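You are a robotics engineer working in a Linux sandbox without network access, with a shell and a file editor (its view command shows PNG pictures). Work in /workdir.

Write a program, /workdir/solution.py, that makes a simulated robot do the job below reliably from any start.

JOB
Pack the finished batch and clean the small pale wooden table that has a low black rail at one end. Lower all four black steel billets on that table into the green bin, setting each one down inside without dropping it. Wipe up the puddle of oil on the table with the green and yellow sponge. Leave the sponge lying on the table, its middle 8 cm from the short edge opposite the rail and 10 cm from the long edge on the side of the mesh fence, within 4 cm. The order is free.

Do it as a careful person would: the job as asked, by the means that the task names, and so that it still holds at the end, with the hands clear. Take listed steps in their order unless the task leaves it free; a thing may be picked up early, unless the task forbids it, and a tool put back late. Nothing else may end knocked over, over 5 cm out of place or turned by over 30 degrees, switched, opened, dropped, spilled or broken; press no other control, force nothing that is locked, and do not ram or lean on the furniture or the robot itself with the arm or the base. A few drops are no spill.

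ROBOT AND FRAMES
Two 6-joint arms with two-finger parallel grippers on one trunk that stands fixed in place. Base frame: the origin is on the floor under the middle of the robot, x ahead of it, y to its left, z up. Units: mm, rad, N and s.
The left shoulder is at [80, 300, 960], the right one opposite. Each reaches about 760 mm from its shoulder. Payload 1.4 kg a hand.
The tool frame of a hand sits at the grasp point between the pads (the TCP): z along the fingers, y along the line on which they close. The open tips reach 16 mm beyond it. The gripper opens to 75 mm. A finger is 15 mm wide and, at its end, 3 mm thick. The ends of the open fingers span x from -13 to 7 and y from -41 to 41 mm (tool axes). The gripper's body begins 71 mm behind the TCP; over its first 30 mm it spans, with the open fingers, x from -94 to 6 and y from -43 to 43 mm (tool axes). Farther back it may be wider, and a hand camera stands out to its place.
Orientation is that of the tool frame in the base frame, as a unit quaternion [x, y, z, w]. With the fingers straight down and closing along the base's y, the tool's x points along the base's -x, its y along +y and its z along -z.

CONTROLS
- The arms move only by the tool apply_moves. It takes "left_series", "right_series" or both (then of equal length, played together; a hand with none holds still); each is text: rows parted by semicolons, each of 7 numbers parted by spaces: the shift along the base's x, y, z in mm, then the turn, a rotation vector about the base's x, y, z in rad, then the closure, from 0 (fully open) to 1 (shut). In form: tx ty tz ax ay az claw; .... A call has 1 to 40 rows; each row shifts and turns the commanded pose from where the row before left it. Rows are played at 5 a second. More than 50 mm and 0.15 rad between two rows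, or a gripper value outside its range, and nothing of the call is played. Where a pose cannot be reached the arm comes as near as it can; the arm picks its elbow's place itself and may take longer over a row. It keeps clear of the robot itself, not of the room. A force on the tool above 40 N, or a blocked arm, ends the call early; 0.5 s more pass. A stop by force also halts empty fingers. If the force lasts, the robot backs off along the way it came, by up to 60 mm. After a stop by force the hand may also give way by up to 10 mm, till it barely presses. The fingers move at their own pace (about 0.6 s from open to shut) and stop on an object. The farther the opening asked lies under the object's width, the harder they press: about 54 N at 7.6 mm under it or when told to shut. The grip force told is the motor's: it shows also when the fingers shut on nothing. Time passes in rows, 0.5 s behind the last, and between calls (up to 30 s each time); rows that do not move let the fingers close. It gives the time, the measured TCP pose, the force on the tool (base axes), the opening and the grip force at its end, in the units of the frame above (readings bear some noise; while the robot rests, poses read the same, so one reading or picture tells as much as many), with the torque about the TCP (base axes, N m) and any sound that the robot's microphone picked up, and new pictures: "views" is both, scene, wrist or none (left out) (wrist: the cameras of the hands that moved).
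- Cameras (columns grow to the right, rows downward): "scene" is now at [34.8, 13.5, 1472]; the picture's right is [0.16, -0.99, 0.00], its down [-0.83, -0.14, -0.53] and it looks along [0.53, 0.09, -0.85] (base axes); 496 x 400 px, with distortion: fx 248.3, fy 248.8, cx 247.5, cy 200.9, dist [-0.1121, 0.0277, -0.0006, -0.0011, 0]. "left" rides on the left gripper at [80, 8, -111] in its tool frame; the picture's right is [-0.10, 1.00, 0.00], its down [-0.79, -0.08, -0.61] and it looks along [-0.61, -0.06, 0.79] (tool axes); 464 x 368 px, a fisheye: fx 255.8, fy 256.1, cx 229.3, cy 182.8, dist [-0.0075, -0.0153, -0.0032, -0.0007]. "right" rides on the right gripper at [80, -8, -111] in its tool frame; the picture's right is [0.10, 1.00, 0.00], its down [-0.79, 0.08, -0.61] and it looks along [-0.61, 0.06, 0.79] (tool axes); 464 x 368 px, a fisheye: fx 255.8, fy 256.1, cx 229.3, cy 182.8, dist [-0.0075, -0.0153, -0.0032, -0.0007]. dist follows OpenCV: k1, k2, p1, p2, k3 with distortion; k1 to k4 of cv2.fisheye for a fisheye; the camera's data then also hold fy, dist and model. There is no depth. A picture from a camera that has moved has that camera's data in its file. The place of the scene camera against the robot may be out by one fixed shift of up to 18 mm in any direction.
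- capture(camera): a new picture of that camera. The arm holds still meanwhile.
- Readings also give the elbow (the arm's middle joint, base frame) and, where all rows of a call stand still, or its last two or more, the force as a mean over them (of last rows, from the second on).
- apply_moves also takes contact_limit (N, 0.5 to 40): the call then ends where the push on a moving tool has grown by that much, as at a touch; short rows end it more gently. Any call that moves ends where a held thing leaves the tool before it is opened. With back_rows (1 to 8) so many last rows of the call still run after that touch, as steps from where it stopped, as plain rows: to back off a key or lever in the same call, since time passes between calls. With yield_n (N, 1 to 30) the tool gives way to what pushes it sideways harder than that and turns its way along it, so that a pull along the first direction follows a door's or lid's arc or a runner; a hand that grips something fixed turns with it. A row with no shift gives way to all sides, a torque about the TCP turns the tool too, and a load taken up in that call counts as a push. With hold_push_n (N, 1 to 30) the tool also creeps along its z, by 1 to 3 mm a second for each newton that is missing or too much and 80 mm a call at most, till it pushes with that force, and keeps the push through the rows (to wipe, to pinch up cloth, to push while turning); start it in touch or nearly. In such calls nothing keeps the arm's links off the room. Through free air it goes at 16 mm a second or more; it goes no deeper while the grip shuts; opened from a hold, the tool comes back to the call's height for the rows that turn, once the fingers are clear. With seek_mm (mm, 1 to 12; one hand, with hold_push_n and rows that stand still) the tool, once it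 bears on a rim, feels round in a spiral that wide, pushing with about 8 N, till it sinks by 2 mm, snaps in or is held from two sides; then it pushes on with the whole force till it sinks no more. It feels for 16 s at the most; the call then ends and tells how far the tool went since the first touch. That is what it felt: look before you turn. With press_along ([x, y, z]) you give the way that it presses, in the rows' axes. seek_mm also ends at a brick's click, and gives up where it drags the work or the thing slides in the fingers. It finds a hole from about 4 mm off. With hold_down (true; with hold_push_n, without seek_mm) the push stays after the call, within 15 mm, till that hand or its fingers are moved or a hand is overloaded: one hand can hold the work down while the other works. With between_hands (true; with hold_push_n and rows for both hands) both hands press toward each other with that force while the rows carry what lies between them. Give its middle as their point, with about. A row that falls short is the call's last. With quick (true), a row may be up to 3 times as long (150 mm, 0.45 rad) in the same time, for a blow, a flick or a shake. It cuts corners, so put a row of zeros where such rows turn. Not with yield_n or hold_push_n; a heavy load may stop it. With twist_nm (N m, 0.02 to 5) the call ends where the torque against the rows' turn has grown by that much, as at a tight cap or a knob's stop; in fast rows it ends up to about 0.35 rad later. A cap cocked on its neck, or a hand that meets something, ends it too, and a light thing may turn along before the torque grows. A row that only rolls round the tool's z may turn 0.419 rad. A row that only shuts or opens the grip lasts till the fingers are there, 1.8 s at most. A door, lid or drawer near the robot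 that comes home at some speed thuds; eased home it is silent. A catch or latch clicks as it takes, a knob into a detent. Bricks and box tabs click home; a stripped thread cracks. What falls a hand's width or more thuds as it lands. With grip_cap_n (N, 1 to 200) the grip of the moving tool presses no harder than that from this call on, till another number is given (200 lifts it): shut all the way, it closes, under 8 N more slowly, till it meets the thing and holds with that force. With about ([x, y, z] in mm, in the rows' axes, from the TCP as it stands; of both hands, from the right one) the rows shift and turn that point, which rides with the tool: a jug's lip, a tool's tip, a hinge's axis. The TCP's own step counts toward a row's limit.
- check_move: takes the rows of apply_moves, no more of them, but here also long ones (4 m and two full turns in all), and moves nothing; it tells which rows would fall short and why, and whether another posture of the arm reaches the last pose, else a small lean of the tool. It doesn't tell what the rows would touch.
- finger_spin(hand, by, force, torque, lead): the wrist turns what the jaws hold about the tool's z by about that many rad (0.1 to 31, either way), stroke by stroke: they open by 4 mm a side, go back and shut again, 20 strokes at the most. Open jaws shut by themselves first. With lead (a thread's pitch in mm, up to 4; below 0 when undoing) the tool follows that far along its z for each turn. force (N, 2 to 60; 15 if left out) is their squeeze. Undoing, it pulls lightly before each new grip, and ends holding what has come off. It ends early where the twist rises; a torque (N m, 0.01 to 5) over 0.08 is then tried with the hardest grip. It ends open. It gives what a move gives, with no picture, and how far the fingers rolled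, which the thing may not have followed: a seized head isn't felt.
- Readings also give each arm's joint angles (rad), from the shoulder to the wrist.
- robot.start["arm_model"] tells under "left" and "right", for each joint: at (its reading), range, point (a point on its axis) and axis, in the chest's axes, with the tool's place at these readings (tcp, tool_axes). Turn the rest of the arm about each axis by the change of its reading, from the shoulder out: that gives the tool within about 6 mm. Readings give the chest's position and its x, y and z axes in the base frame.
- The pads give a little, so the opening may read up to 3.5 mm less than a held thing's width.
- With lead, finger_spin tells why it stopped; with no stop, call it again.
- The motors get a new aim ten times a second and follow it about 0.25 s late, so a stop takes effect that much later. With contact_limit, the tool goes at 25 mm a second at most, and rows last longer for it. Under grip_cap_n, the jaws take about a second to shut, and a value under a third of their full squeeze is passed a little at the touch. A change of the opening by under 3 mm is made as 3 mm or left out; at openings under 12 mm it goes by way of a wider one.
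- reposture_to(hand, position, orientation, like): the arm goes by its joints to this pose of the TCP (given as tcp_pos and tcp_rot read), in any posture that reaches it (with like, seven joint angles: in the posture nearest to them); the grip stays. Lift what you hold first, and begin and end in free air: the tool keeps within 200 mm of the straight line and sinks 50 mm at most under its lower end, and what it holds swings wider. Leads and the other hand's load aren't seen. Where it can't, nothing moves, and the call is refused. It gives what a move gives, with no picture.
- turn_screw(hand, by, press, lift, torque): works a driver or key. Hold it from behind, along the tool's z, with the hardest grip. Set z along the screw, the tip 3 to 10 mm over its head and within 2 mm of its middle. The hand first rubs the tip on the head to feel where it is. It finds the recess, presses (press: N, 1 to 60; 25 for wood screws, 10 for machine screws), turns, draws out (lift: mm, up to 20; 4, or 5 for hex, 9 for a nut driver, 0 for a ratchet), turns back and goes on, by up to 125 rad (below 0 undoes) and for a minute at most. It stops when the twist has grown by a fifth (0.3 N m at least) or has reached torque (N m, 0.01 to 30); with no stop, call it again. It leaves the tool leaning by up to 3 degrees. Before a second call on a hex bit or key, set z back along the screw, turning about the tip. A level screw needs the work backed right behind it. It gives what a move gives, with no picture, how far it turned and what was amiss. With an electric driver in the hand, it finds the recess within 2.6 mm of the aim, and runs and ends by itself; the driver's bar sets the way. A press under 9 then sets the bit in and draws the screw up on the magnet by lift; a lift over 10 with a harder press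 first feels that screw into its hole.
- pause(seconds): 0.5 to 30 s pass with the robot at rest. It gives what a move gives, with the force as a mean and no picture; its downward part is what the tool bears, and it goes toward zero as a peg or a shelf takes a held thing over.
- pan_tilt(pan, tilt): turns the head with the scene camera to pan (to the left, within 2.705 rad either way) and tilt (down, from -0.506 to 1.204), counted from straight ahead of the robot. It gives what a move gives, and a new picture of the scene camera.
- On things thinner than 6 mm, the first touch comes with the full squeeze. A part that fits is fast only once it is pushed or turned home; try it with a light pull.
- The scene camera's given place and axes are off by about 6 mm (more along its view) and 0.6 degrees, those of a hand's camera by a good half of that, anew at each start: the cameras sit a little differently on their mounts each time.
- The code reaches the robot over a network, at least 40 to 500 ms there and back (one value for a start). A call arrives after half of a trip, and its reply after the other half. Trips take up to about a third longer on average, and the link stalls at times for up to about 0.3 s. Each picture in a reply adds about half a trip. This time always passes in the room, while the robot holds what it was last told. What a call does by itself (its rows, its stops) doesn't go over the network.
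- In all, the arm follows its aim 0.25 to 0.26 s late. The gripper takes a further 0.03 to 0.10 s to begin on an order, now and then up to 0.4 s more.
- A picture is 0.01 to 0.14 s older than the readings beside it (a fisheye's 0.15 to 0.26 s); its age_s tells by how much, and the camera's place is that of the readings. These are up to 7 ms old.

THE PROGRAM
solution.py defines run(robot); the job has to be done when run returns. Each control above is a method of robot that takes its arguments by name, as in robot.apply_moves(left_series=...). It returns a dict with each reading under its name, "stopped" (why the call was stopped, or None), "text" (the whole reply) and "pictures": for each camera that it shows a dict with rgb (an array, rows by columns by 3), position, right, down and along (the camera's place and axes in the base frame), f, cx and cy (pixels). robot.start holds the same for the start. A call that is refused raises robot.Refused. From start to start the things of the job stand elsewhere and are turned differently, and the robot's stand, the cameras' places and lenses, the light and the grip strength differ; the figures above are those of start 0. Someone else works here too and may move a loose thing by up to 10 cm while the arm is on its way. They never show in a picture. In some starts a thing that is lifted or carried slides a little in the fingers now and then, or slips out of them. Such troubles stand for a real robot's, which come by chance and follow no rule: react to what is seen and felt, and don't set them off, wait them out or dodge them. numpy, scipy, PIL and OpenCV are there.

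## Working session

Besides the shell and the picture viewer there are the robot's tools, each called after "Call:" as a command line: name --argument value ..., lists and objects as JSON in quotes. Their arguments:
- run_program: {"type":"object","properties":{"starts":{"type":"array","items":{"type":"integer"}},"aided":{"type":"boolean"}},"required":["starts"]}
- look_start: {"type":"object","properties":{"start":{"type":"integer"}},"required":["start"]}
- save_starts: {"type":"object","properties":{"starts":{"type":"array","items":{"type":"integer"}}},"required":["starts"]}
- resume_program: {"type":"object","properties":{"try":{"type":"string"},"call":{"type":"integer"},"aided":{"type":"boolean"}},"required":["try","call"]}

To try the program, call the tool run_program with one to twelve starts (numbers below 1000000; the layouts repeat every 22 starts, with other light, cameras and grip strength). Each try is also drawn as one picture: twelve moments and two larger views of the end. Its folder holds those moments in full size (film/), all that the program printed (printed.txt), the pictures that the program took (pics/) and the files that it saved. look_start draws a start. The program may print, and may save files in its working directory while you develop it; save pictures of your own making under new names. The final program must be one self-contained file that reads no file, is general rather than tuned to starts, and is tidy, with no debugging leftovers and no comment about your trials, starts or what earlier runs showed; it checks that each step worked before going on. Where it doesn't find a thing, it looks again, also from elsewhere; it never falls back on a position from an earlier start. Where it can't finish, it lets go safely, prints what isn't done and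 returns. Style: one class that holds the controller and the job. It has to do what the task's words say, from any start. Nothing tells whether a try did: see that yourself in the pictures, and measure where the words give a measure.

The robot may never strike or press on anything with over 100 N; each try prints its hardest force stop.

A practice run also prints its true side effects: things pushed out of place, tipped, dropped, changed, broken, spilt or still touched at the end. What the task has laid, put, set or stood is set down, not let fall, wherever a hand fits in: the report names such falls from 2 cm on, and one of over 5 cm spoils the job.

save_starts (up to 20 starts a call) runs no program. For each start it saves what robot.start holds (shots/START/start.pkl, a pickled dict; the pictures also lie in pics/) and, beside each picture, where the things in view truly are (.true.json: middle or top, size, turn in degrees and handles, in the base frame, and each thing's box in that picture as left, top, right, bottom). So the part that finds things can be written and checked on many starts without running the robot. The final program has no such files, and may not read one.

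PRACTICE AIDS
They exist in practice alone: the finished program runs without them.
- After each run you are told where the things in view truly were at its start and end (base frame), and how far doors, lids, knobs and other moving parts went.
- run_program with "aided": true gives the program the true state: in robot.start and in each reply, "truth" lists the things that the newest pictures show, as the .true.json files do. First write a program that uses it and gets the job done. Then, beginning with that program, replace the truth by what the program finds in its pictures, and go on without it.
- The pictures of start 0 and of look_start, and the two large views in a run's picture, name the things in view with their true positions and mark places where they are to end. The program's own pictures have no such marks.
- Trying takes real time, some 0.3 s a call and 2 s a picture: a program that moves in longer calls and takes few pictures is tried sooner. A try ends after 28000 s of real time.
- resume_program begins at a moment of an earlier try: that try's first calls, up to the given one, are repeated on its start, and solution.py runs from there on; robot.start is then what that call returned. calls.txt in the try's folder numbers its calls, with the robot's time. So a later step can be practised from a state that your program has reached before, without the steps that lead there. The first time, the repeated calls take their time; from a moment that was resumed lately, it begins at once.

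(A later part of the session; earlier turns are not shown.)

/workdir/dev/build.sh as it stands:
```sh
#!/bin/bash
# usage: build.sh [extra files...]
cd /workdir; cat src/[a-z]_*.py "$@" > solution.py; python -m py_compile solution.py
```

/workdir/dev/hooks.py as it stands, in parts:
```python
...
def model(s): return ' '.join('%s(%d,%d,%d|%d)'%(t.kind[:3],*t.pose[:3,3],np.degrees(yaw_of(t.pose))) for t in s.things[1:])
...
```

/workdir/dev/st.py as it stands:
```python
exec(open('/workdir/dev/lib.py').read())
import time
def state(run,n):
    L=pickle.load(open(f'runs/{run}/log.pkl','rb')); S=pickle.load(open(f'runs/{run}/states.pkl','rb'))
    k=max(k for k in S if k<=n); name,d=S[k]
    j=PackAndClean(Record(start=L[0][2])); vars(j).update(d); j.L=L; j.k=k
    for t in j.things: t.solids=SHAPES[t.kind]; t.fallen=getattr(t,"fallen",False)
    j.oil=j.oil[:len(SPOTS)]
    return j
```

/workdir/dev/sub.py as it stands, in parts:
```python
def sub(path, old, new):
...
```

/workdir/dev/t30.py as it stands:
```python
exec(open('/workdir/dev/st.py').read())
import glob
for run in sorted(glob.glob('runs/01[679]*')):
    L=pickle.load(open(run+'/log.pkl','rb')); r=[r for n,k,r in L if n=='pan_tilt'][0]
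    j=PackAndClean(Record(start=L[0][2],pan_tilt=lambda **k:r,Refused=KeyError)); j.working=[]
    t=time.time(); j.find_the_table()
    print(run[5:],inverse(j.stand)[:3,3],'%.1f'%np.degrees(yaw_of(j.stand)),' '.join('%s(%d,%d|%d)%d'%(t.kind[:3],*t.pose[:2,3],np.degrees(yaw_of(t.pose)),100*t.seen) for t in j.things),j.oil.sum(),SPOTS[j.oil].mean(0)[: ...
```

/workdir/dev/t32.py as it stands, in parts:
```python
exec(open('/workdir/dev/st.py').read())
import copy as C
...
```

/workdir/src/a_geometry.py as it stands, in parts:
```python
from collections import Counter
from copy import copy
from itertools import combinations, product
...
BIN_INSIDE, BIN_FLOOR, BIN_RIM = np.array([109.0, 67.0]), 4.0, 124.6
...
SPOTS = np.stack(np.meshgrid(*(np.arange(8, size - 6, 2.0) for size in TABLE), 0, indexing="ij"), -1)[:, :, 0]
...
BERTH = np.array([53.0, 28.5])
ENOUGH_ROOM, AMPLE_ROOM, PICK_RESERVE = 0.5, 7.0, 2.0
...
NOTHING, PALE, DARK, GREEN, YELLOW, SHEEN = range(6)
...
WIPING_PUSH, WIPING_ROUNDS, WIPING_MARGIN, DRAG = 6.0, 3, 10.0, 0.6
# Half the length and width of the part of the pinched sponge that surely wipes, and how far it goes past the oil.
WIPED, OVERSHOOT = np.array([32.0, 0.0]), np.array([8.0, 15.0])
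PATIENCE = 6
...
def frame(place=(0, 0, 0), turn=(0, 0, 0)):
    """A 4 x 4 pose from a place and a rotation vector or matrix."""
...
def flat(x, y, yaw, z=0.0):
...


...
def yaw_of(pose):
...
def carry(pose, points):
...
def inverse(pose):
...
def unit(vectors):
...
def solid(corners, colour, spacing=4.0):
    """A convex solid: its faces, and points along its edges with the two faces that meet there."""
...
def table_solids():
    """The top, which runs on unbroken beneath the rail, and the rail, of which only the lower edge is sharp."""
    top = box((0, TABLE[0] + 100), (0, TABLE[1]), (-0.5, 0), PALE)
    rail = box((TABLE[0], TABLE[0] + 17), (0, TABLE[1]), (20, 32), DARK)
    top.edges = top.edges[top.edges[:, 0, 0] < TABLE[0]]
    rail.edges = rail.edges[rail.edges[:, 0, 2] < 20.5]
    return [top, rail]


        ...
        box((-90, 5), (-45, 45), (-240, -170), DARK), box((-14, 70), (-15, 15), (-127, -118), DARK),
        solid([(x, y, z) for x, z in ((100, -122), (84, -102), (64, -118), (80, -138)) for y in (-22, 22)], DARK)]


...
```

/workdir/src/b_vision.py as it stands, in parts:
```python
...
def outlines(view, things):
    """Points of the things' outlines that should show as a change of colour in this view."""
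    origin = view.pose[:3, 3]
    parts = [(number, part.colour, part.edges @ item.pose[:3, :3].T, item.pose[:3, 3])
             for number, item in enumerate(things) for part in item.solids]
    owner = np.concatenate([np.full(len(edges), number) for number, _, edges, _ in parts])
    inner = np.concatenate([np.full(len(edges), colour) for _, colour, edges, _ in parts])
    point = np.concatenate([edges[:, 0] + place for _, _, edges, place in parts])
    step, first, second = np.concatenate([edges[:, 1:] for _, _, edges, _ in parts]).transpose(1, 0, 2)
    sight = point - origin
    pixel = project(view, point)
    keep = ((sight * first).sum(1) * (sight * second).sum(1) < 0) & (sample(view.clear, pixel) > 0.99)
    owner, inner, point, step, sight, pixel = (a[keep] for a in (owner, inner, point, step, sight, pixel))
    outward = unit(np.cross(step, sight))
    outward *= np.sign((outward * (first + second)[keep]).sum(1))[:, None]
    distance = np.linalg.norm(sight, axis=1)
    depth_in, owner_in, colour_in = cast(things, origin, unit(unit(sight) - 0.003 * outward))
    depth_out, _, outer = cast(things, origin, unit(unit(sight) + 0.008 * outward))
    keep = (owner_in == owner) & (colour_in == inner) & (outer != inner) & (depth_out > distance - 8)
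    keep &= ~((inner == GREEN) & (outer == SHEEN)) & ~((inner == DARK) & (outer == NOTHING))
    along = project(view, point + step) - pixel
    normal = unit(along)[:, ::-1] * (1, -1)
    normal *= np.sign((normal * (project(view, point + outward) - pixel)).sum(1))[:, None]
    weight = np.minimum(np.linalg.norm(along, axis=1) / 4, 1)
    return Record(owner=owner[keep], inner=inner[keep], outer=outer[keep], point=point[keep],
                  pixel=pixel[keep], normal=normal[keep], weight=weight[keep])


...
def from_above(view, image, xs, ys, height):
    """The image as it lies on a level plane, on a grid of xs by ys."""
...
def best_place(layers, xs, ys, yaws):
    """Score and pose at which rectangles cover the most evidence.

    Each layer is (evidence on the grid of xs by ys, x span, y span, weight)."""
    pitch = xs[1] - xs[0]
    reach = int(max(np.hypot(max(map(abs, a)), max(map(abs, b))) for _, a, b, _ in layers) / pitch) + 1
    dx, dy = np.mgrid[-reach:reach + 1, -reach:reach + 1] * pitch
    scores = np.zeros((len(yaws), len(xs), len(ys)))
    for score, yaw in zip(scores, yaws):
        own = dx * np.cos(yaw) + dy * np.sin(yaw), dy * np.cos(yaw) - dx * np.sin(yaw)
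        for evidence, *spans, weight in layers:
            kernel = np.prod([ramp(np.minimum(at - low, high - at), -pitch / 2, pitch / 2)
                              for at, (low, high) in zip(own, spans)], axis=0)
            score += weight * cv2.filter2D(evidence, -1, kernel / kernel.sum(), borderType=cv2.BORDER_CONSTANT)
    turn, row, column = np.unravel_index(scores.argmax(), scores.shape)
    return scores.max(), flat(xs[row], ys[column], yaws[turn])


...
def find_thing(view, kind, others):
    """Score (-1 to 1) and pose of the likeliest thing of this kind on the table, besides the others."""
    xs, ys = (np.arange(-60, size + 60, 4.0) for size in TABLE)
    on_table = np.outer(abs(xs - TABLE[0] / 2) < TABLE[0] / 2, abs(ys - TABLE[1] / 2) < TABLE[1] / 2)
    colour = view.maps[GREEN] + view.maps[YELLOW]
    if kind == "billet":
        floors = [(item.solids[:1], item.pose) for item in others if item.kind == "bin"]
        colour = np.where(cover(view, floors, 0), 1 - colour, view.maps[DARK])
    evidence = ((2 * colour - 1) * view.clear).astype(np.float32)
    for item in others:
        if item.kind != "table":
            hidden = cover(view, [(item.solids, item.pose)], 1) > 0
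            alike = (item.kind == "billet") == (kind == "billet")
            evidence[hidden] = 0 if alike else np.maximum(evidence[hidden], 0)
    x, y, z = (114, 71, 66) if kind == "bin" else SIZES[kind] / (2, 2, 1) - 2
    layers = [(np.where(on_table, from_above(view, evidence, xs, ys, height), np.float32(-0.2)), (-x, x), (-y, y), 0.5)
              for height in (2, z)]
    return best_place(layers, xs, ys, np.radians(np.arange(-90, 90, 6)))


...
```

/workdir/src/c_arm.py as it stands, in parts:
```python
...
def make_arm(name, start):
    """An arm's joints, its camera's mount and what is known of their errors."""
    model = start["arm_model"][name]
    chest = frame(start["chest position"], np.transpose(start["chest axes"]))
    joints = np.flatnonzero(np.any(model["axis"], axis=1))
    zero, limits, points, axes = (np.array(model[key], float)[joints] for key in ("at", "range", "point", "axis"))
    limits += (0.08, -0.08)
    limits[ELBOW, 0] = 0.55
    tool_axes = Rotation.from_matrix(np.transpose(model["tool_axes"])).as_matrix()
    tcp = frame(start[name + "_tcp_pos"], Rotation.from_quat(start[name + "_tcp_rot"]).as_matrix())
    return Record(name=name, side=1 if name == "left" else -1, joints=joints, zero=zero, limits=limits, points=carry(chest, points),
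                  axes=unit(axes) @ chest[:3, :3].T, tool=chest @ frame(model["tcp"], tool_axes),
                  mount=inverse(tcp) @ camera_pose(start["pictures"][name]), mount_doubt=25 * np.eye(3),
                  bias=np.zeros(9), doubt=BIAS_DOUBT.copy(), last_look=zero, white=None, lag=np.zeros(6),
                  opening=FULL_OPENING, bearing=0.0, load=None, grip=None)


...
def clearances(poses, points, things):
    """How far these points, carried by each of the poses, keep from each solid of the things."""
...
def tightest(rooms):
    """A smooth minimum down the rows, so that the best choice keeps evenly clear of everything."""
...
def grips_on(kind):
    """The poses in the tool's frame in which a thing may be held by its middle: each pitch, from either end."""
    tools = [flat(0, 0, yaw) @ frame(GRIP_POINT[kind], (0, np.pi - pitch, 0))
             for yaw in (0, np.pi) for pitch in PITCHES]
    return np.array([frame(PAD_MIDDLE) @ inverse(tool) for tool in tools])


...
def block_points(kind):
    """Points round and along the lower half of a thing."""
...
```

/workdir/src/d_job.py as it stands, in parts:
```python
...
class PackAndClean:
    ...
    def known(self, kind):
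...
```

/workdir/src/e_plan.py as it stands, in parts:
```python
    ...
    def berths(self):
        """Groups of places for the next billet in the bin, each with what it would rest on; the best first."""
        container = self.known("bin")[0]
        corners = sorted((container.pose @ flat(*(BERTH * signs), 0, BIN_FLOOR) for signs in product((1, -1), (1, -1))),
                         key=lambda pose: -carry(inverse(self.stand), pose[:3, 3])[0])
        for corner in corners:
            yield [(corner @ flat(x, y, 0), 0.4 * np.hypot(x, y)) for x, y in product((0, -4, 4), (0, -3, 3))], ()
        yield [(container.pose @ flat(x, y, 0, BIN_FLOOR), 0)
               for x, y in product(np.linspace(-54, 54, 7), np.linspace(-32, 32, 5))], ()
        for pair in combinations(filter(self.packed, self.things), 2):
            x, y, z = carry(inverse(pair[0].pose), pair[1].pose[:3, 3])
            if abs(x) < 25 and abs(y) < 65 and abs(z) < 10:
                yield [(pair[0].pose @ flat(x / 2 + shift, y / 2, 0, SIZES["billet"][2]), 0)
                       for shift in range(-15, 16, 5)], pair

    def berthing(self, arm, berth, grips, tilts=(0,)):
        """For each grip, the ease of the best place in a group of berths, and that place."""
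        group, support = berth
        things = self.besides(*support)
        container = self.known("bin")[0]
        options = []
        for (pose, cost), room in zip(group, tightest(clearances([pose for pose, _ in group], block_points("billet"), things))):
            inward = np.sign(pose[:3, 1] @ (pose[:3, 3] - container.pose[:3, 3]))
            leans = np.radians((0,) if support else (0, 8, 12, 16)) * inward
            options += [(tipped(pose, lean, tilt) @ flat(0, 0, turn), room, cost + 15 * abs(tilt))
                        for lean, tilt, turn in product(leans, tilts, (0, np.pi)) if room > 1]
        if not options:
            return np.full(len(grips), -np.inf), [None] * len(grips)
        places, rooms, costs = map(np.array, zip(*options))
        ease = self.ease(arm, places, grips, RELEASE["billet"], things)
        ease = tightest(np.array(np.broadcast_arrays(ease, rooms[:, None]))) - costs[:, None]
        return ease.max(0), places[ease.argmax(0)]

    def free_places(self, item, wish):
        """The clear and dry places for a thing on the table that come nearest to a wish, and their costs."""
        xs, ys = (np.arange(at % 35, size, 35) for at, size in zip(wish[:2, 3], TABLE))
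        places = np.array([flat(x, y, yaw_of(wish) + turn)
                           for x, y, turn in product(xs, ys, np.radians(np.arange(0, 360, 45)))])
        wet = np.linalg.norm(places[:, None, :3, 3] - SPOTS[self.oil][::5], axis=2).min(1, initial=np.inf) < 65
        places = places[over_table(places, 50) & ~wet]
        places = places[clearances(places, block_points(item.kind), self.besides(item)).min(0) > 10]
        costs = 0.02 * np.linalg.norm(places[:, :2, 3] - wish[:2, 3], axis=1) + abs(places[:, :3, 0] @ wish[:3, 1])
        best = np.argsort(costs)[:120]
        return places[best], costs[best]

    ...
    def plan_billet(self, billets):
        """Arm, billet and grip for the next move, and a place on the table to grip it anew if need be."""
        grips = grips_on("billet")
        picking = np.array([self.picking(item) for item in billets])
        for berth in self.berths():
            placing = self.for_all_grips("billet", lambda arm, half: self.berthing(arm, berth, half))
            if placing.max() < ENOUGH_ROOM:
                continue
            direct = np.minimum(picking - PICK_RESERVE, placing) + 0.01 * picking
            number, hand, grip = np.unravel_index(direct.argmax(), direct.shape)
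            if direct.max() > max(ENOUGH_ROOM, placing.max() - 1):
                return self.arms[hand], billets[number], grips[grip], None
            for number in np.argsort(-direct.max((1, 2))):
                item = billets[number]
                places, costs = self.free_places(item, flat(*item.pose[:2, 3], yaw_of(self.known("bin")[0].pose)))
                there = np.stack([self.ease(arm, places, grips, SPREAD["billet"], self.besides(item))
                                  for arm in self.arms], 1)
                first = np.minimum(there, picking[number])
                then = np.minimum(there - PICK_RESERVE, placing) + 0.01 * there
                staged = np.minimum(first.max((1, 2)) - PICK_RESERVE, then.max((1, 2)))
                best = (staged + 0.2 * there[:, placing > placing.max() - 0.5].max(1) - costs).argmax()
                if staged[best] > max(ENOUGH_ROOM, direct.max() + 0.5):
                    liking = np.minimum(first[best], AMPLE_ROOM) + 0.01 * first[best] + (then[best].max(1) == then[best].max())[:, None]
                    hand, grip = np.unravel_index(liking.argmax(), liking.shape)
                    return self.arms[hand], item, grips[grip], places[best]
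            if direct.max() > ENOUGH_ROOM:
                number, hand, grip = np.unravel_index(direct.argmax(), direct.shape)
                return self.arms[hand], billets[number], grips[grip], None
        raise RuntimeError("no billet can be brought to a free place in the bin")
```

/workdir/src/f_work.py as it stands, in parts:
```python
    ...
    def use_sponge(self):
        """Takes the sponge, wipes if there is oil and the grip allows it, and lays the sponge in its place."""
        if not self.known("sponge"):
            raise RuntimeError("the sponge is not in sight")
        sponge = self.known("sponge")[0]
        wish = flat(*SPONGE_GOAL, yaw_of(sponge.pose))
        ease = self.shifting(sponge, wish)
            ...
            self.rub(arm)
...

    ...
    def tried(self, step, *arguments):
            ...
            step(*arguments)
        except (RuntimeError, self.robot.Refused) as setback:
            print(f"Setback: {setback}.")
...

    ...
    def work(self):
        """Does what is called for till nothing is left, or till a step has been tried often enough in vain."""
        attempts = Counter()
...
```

```bash
cd /workdir && cat > dev/tidy1.py <<'EOF'
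import sys; sys.path.insert(0,'/workdir/dev')
from sub import sub
A,B,C,D,E,F=['src/'+n for n in ('a_geometry.py','b_vision.py','c_arm.py','d_job.py','e_plan.py','f_work.py')]
sub(A,'from collections import Counter\n','''"""Packs four billets into the bin, wipes up the oil and lays the sponge in its place.

Solid models of the table and of the things on it are fitted to the outlines in each picture.  That
tells where the things are, and how far each arm truly is from where it reads.  Grips and places are
then chosen by the room that they leave for the hand.
"""
from collections import Counter
''')
sub(A,'''# Half the length and width of the part of the pinched sponge that surely wipes, and how far it goes past the oil.
''','''# Half the length and width of that part of the pinched sponge that surely wipes, and how far it goes
# past the oil.
''')
sub(A,'''"""The top, which runs on unbroken beneath the rail, and the rail, of which only the lower edge is sharp."""''',
 '''"""The top, which runs on beneath the rail, and the rail, of which only the lower edge is sharp."""''')
sub(A,'''        solid([(x, y, z) for x, z in ((100, -122), (84, -102), (64, -118), (80, -138)) for y in (-22, 22)], DARK)]''',
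'''        solid([(x, y, z) for x, z in ((100, -122), (84, -102), (64, -118), (80, -138))
               for y in (-22, 22)], DARK)]''')
sub(B,'depth_in, owner_in, colour_in = cast','_, owner_in, colour_in = cast')
sub(B,'''            score += weight * cv2.filter2D(evidence, -1, kernel / kernel.sum(), borderType=cv2.BORDER_CONSTANT)
''','''            kernel /= kernel.sum()
            score += weight * cv2.filter2D(evidence, -1, kernel, borderType=cv2.BORDER_CONSTANT)
''')
sub(B,'''    layers = [(np.where(on_table, from_above(view, evidence, xs, ys, height), np.float32(-0.2)), (-x, x), (-y, y), 0.5)
              for height in (2, z)]
''','''    planes = [from_above(view, evidence, xs, ys, height) for height in (2, z)]
    layers = [(np.where(on_table, plane, np.float32(-0.2)), (-x, x), (-y, y), 0.5) for plane in planes]
''')
sub(C,'''    zero, limits, points, axes = (np.array(model[key], float)[joints] for key in ("at", "range", "point", "axis"))
''','''    zero, limits, points, axes = (np.array(model[key], float)[joints]
                                  for key in ("at", "range", "point", "axis"))
''')
sub(C,'''    return Record(name=name, side=1 if name == "left" else -1, joints=joints, zero=zero, limits=limits, points=carry(chest, points),
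                  axes=unit(axes) @ chest[:3, :3].T, tool=chest @ frame(model["tcp"], tool_axes),
''','''    return Record(name=name, side=1 if name == "left" else -1, joints=joints, zero=zero, limits=limits,
                  points=carry(chest, points), axes=unit(axes) @ chest[:3, :3].T,
                  tool=chest @ frame(model["tcp"], tool_axes),
''')
sub(C,'''"""The poses in the tool's frame in which a thing may be held by its middle: each pitch, from either end."""''',
 '''"""The poses in the tool's frame of a thing held by its middle: each pitch, from either end."""''')
sub(E,'''"""Groups of places for the next billet in the bin, each with what it would rest on; the best first."""''',
 '''"""Groups of places in the bin for the next billet, the best first, each with what it rests on."""''')
sub(E,'''        corners = sorted((container.pose @ flat(*(BERTH * signs), 0, BIN_FLOOR) for signs in product((1, -1), (1, -1))),
                         key=lambda pose: -carry(inverse(self.stand), pose[:3, 3])[0])
        for corner in corners:
            yield [(corner @ flat(x, y, 0), 0.4 * np.hypot(x, y)) for x, y in product((0, -4, 4), (0, -3, 3))], ()
''','''        corners = [container.pose @ flat(*(BERTH * signs), 0, BIN_FLOOR)
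                   for signs in product((1, -1), (1, -1))]
        for corner in sorted(corners, key=lambda pose: -carry(inverse(self.stand), pose[:3, 3])[0]):
            yield [(corner @ flat(x, y, 0), 0.4 * np.hypot(x, y))
                   for x, y in product((0, -4, 4), (0, -3, 3))], ()
''')
sub(E,'''        options = []
        for (pose, cost), room in zip(group, tightest(clearances([pose for pose, _ in group], block_points("billet"), things))):
''','''        rooms = tightest(clearances([pose for pose, _ in group], block_points("billet"), things))
        options = []
        for (pose, cost), room in zip(group, rooms):
''')
sub(E,'''        wet = np.linalg.norm(places[:, None, :3, 3] - SPOTS[self.oil][::5], axis=2).min(1, initial=np.inf) < 65
''','''        wet = (np.linalg.norm(places[:, None, :3, 3] - SPOTS[self.oil][::5], axis=2) < 65).any(1)
''')
sub(E,'''        costs = 0.02 * np.linalg.norm(places[:, :2, 3] - wish[:2, 3], axis=1) + abs(places[:, :3, 0] @ wish[:3, 1])
''','''        distances = np.linalg.norm(places[:, :2, 3] - wish[:2, 3], axis=1)
        costs = 0.02 * distances + abs(places[:, :3, 0] @ wish[:3, 1])
''')
sub(E,'''                places, costs = self.free_places(item, flat(*item.pose[:2, 3], yaw_of(self.known("bin")[0].pose)))
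''','''                wish = flat(*item.pose[:2, 3], yaw_of(self.known("bin")[0].pose))
                places, costs = self.free_places(item, wish)
''')
sub(E,'''                    liking = np.minimum(first[best], AMPLE_ROOM) + 0.01 * first[best] + (then[best].max(1) == then[best].max())[:, None]
''','''                    same_hand = (then[best].max(1) == then[best].max())[:, None]
                    liking = np.minimum(first[best], AMPLE_ROOM) + 0.01 * first[best] + same_hand
''')
sub(F,'''"""Takes the sponge, wipes if there is oil and the grip allows it, and lays the sponge in its place."""''',
 '''"""Takes the sponge, wipes if there is oil and the grip allows, and lays it in its place."""''')
sub(F,'''"""Does what is called for till nothing is left, or till a step has been tried often enough in vain."""''',
 '''"""Does what is called for till nothing is left, or till what is left has often been tried in vain."""''')
sub(F,'except (RuntimeError, self.robot.Refused) as setback:','except (RuntimeError, ValueError, self.robot.Refused) as setback:')
EOF
python dev/tidy1.py && dev/build.sh dev/main.py && awk 'length>110 {print FILENAME":"FNR": "length": "$0}' solution.py; cat dev/t32.py | head -60; grep -n -B3 -A3 '^# -----' solution.py | head -80
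```

```text
exec(open('/workdir/dev/st.py').read())
import copy as C
def ang(T): return np.degrees(Rotation.from_matrix(T[:3,:3]@np.diag([-1.,1,-1])).as_euler('yxz'))*(-1,1,1)
class Stop(Exception): pass
def full(kind):
    x,y,z=SIZES[kind]/2
    return surface([box((-x,x),(-y,y),(10,20),DARK)],1)
def shove(j,item,rng):
    for _ in range(200):
        d=rng.uniform(40,100); a=rng.uniform(0,2*np.pi)
        p=flat(*(item.pose[:2,3]+d*np.array([np.cos(a),np.sin(a)])),yaw_of(item.pose)+rng.uniform(-.25,.25))
        pts=carry(p,full(item.kind))
        if (pts[:,:2]<-8).any() or (pts[:,:2]>TABLE+8).any(): continue
        g=clearances([p],full(item.kind),j.besides(item)).min()
        if g>2: item.pose=p; return g
def play(j,rng,when,log):
    def pick(arm,item,grip):
        if when[0]==0:
            when[0]-=1; g=shove(j,item,rng); log.append('MOVED %s %s %d gap %.0f'%(item.kind,item.pose[:2,3].round(),np.degrees(yaw_of(item.pose)),g or -1)); raise Stop
        when[0]-=1
        lean=LEANS[j.taking(arm,item,grip[None]).argmax()]; e=j.ease(arm,[tipped(item.pose,lean,0)],grip[None],j.spread(item),j.besides(item))[0,0]
        if lean: log.append('lean%.0f'%np.degrees(lean))
        log.append('%s%d(%.0f/%.0f)'%(arm.name[0],ang(item.pose@inverse(grip))[0].round(),e,j.spread(item)))
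        j.things=j.besides(item); arm.load,arm.grip=item,grip
    def set_down(arm,ground,place,heights,level=0.):
        p=ground.pose@place; it,arm.load=arm.load,None
        j.things.append(thing(it.kind,flat(*p[:2,3],yaw_of(p),level))); log.append('>'+ground.kind[0]+('^' if level>10 else ''))
    def rub(arm):
        (e,),(c,)=j.wiping(arm,arm.grip[None]); log.append('rub%.1f'%e)
        if e<ENOUGH_ROOM: raise RuntimeError('rub')
        j.oil[:]=False
    j.pick=pick; j.set_down=set_down; j.rub=rub; j.survey=lambda:None; j.working=[]; j.recover=lambda:None
    def tried(step,*a):
        try: step(*a); return True
        except Stop: return True
        except RuntimeError as e: log.append('!'+str(e)[:25]); return False
    j.tried=tried
    for n in range(11):
        ch=list(j.chores())
        if not ch: return True
        if not any(tried(s) for s in ch) or sum(x[0]=='!' for x in log)>0: return False
    return False
if __name__=='__main__':
    lo,hi=map(int,sys.argv[1:3]); sp=len(sys.argv)>3
    for seed in range(lo,hi):
        rng=np.random.default_rng(seed)
        j=state('021_start43' if seed%8==7 else '021_start24',20)
        if sp:
            b=j.known('bin')[0]
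            for it,s in zip(j.known('billet'),product((1,-1),(1,-1))): it.pose=b.pose@flat(*(BERTH*s),0,4)
        else:
            j.use_sponge=lambda:None; j.oil[:]=False; j.sponge_in_place=lambda:True
        log=[]; t=time.time(); ok=play(j,rng,[0 if sp else rng.integers(0,6)],log)
        print(seed,'ok' if ok else 'FAIL',' '.join(log),'%.0fs'%(time.time()-t),flush=True)
59-PATIENCE = 6
60-
61-
62:# ---------------------------------------------------------------- frames and solids
63-
64-def frame(place=(0, 0, 0), turn=(0, 0, 0)):
65-    """A 4 x 4 pose from a place and a rotation vector or matrix."""
--
215-    return depth, owner, colour
216-
217-
218:# ---------------------------------------------------------------- pictures
219-
220-def camera_pose(picture):
221-    axes = np.array([picture["right"], picture["down"], picture["along"]], float).T
--
526-    return cv2.morphologyEx(oily.astype(np.uint8), cv2.MORPH_OPEN, np.ones((3, 3), np.uint8)) > 0, shown
527-
528-
529:# ---------------------------------------------------------------- arms
530-
531-def make_arm(name, start):
532-    """An arm's joints, its camera's mount and what is known of their errors."""
--
650-            for signs in ((-1, -1), (-1, 1), (1, 1), (1, -1))]
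651-
652-
653:# ---------------------------------------------------------------- the controller and the job
654-
655-class PackAndClean:
656-    """Keeps a model of the table and of both hands in the table's frame, and works from it.
```

```bash
cd /workdir && (timeout 500 python dev/t32.py 0 6 & timeout 500 python dev/t32.py 6 12 s & timeout 500 python dev/t30.py 2>&1 | tail -8; wait); dev/build.sh dev/main.py; tail -25 solution.py; grep -n "truth\|open(\|pickle\|imwrite" solution.py
```

```text
0 ok r16(15/54) >t l32(15/54) >b l24(8/54) >b l8(15/54) >b l8(12/54) >b 16s
6 ok MOVED sponge [176. 135.] 86 gap 12 r36(15/75) rub7.8 >t 21s
7 ok MOVED sponge [199. 126.] 100 gap 16 r44(15/75) rub7.1 >t 18s
1 ok r16(15/54) >t l32(15/54) >b MOVED billet [136. 145.] 12 gap 17 l40(10/54) >t l28(15/54) >b l8(15/54) >b l8(12/54) >b 24s
2 ok r16(15/54) >t l32(15/54) >b l24(8/54) >b l8(15/54) >b l8(12/54) >b 16s
8 ok MOVED sponge [275.  70.] 84 gap 74 r36(15/75) rub7.8 >t 22s
3 ok r16(15/54) >t l32(15/54) >b l24(8/54) >b l8(15/54) >b MOVED billet [ 90. 169.] 2 gap 34 r24(15/54) >t l4(15/54) >b 25s
9 ok MOVED sponge [150.  81.] 77 gap 61 r36(15/75) rub7.8 >t 23s
019_start16 [ 248.2 -169.7  725.6] -0.7 tab(0,0|0)99 bin(288,262|0)95 spo(216,75|89)99 bil(73,219|0)99 bil(64,328|1)99 bil(76,67|0)99 bil(78,144|0)99 467 [345.   85.2]
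019_start17 [ 252.3 -191.3  732.2] 0.4 tab(0,0|0)99 bin(288,263|0)91 spo(216,75|89)99 bil(73,219|0)99 bil(76,68|0)99 bil(64,328|1)99 bil(77,144|0)99 486 [345.5  85. ]
019_start18 [ 242.3 -181.7  737.7] 0.2 tab(0,0|0)99 bin(287,263|0)91 spo(215,76|89)98 bil(72,220|0)99 bil(76,68|0)99 bil(63,327|1)99 bil(78,144|0)99 444 [344.3  86. ]
019_start19 [ 244.7 -184.7  724. ] 0.4 tab(0,0|0)99 bin(287,262|0)95 spo(215,76|89)99 bil(63,328|0)99 bil(76,68|0)99 bil(77,144|0)99 bil(74,219|-179)99 469 [345.4  85.8]
019_start20 [ 238.5 -181.1  733.1] -0.1 tab(0,0|0)99 bin(287,263|0)92 spo(216,76|89)99 bil(72,220|0)99 bil(64,328|1)99 bil(76,68|0)99 bil(78,144|0)99 494 [345.1  85.7]
019_start22 [ 242.5 -186.2  728.2] -0.1 tab(0,0|0)99 bin(288,263|0)89 spo(215,75|89)99 bil(72,220|0)99 bil(77,144|0)99 bil(64,328|0)99 bil(76,68|0)99 494 [345.7  85. ]
019_start23 [ 236.2 -172.   732.4] 0.7 tab(0,0|0)99 bin(288,263|0)94 spo(215,75|89)99 bil(73,219|0)99 bil(64,328|0)99 bil(75,67|0)99 bil(77,144|0)99 489 [344.   85.1]
019_start43 [ 293.7 -234.6  747.2] -0.0 tab(0,0|0)96 bin(288,263|0)92 spo(215,76|89)99 bil(75,67|0)99 bil(77,143|0)99 bil(72,219|0)99 bil(63,327|0)99 522 [345.7  85.5]
10 ok MOVED sponge [167.  71.] 79 gap 72 r36(15/75) rub7.8 >t 20s
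4 ok r16(15/54) >t l32(15/54) >b l24(8/54) >b l8(15/54) >b MOVED billet [107. 184.] 1 gap 17 r32(15/54) >t l4(15/54) >b 25s
11 ok MOVED sponge [168.  75.] 92 gap 71 r36(15/75) rub7.8 >t 16s
5 ok r16(15/54) >t l32(15/54) >b l24(8/54) >b l8(15/54) >b MOVED billet [113. 234.] 14 gap 9 l40(14/54) >t l4(9/54) >b 20s
                    self.tried(way, arm)
            if not arm.load:
                arm.bearing = 0.0
                self.tried(self.loosen, arm)
        if self.things:
            self.tried(self.survey)

    def work(self):
        """Does what is called for till nothing is left, or till what is left has often been tried in vain."""
        attempts = Counter()
        while True:
            progress = sum(map(self.packed, self.things))
            step = next((step for step in self.chores() if attempts[step, progress] < PATIENCE), None)
            if step is None:
                break
            attempts[step, progress] += 1
            if not self.tried(step):
                self.recover()
        self.tried(self.park)
        for fault in self.chores().values():
            print(f"Not done: {fault}.")


def run(robot):
    PackAndClean(robot).work()
```

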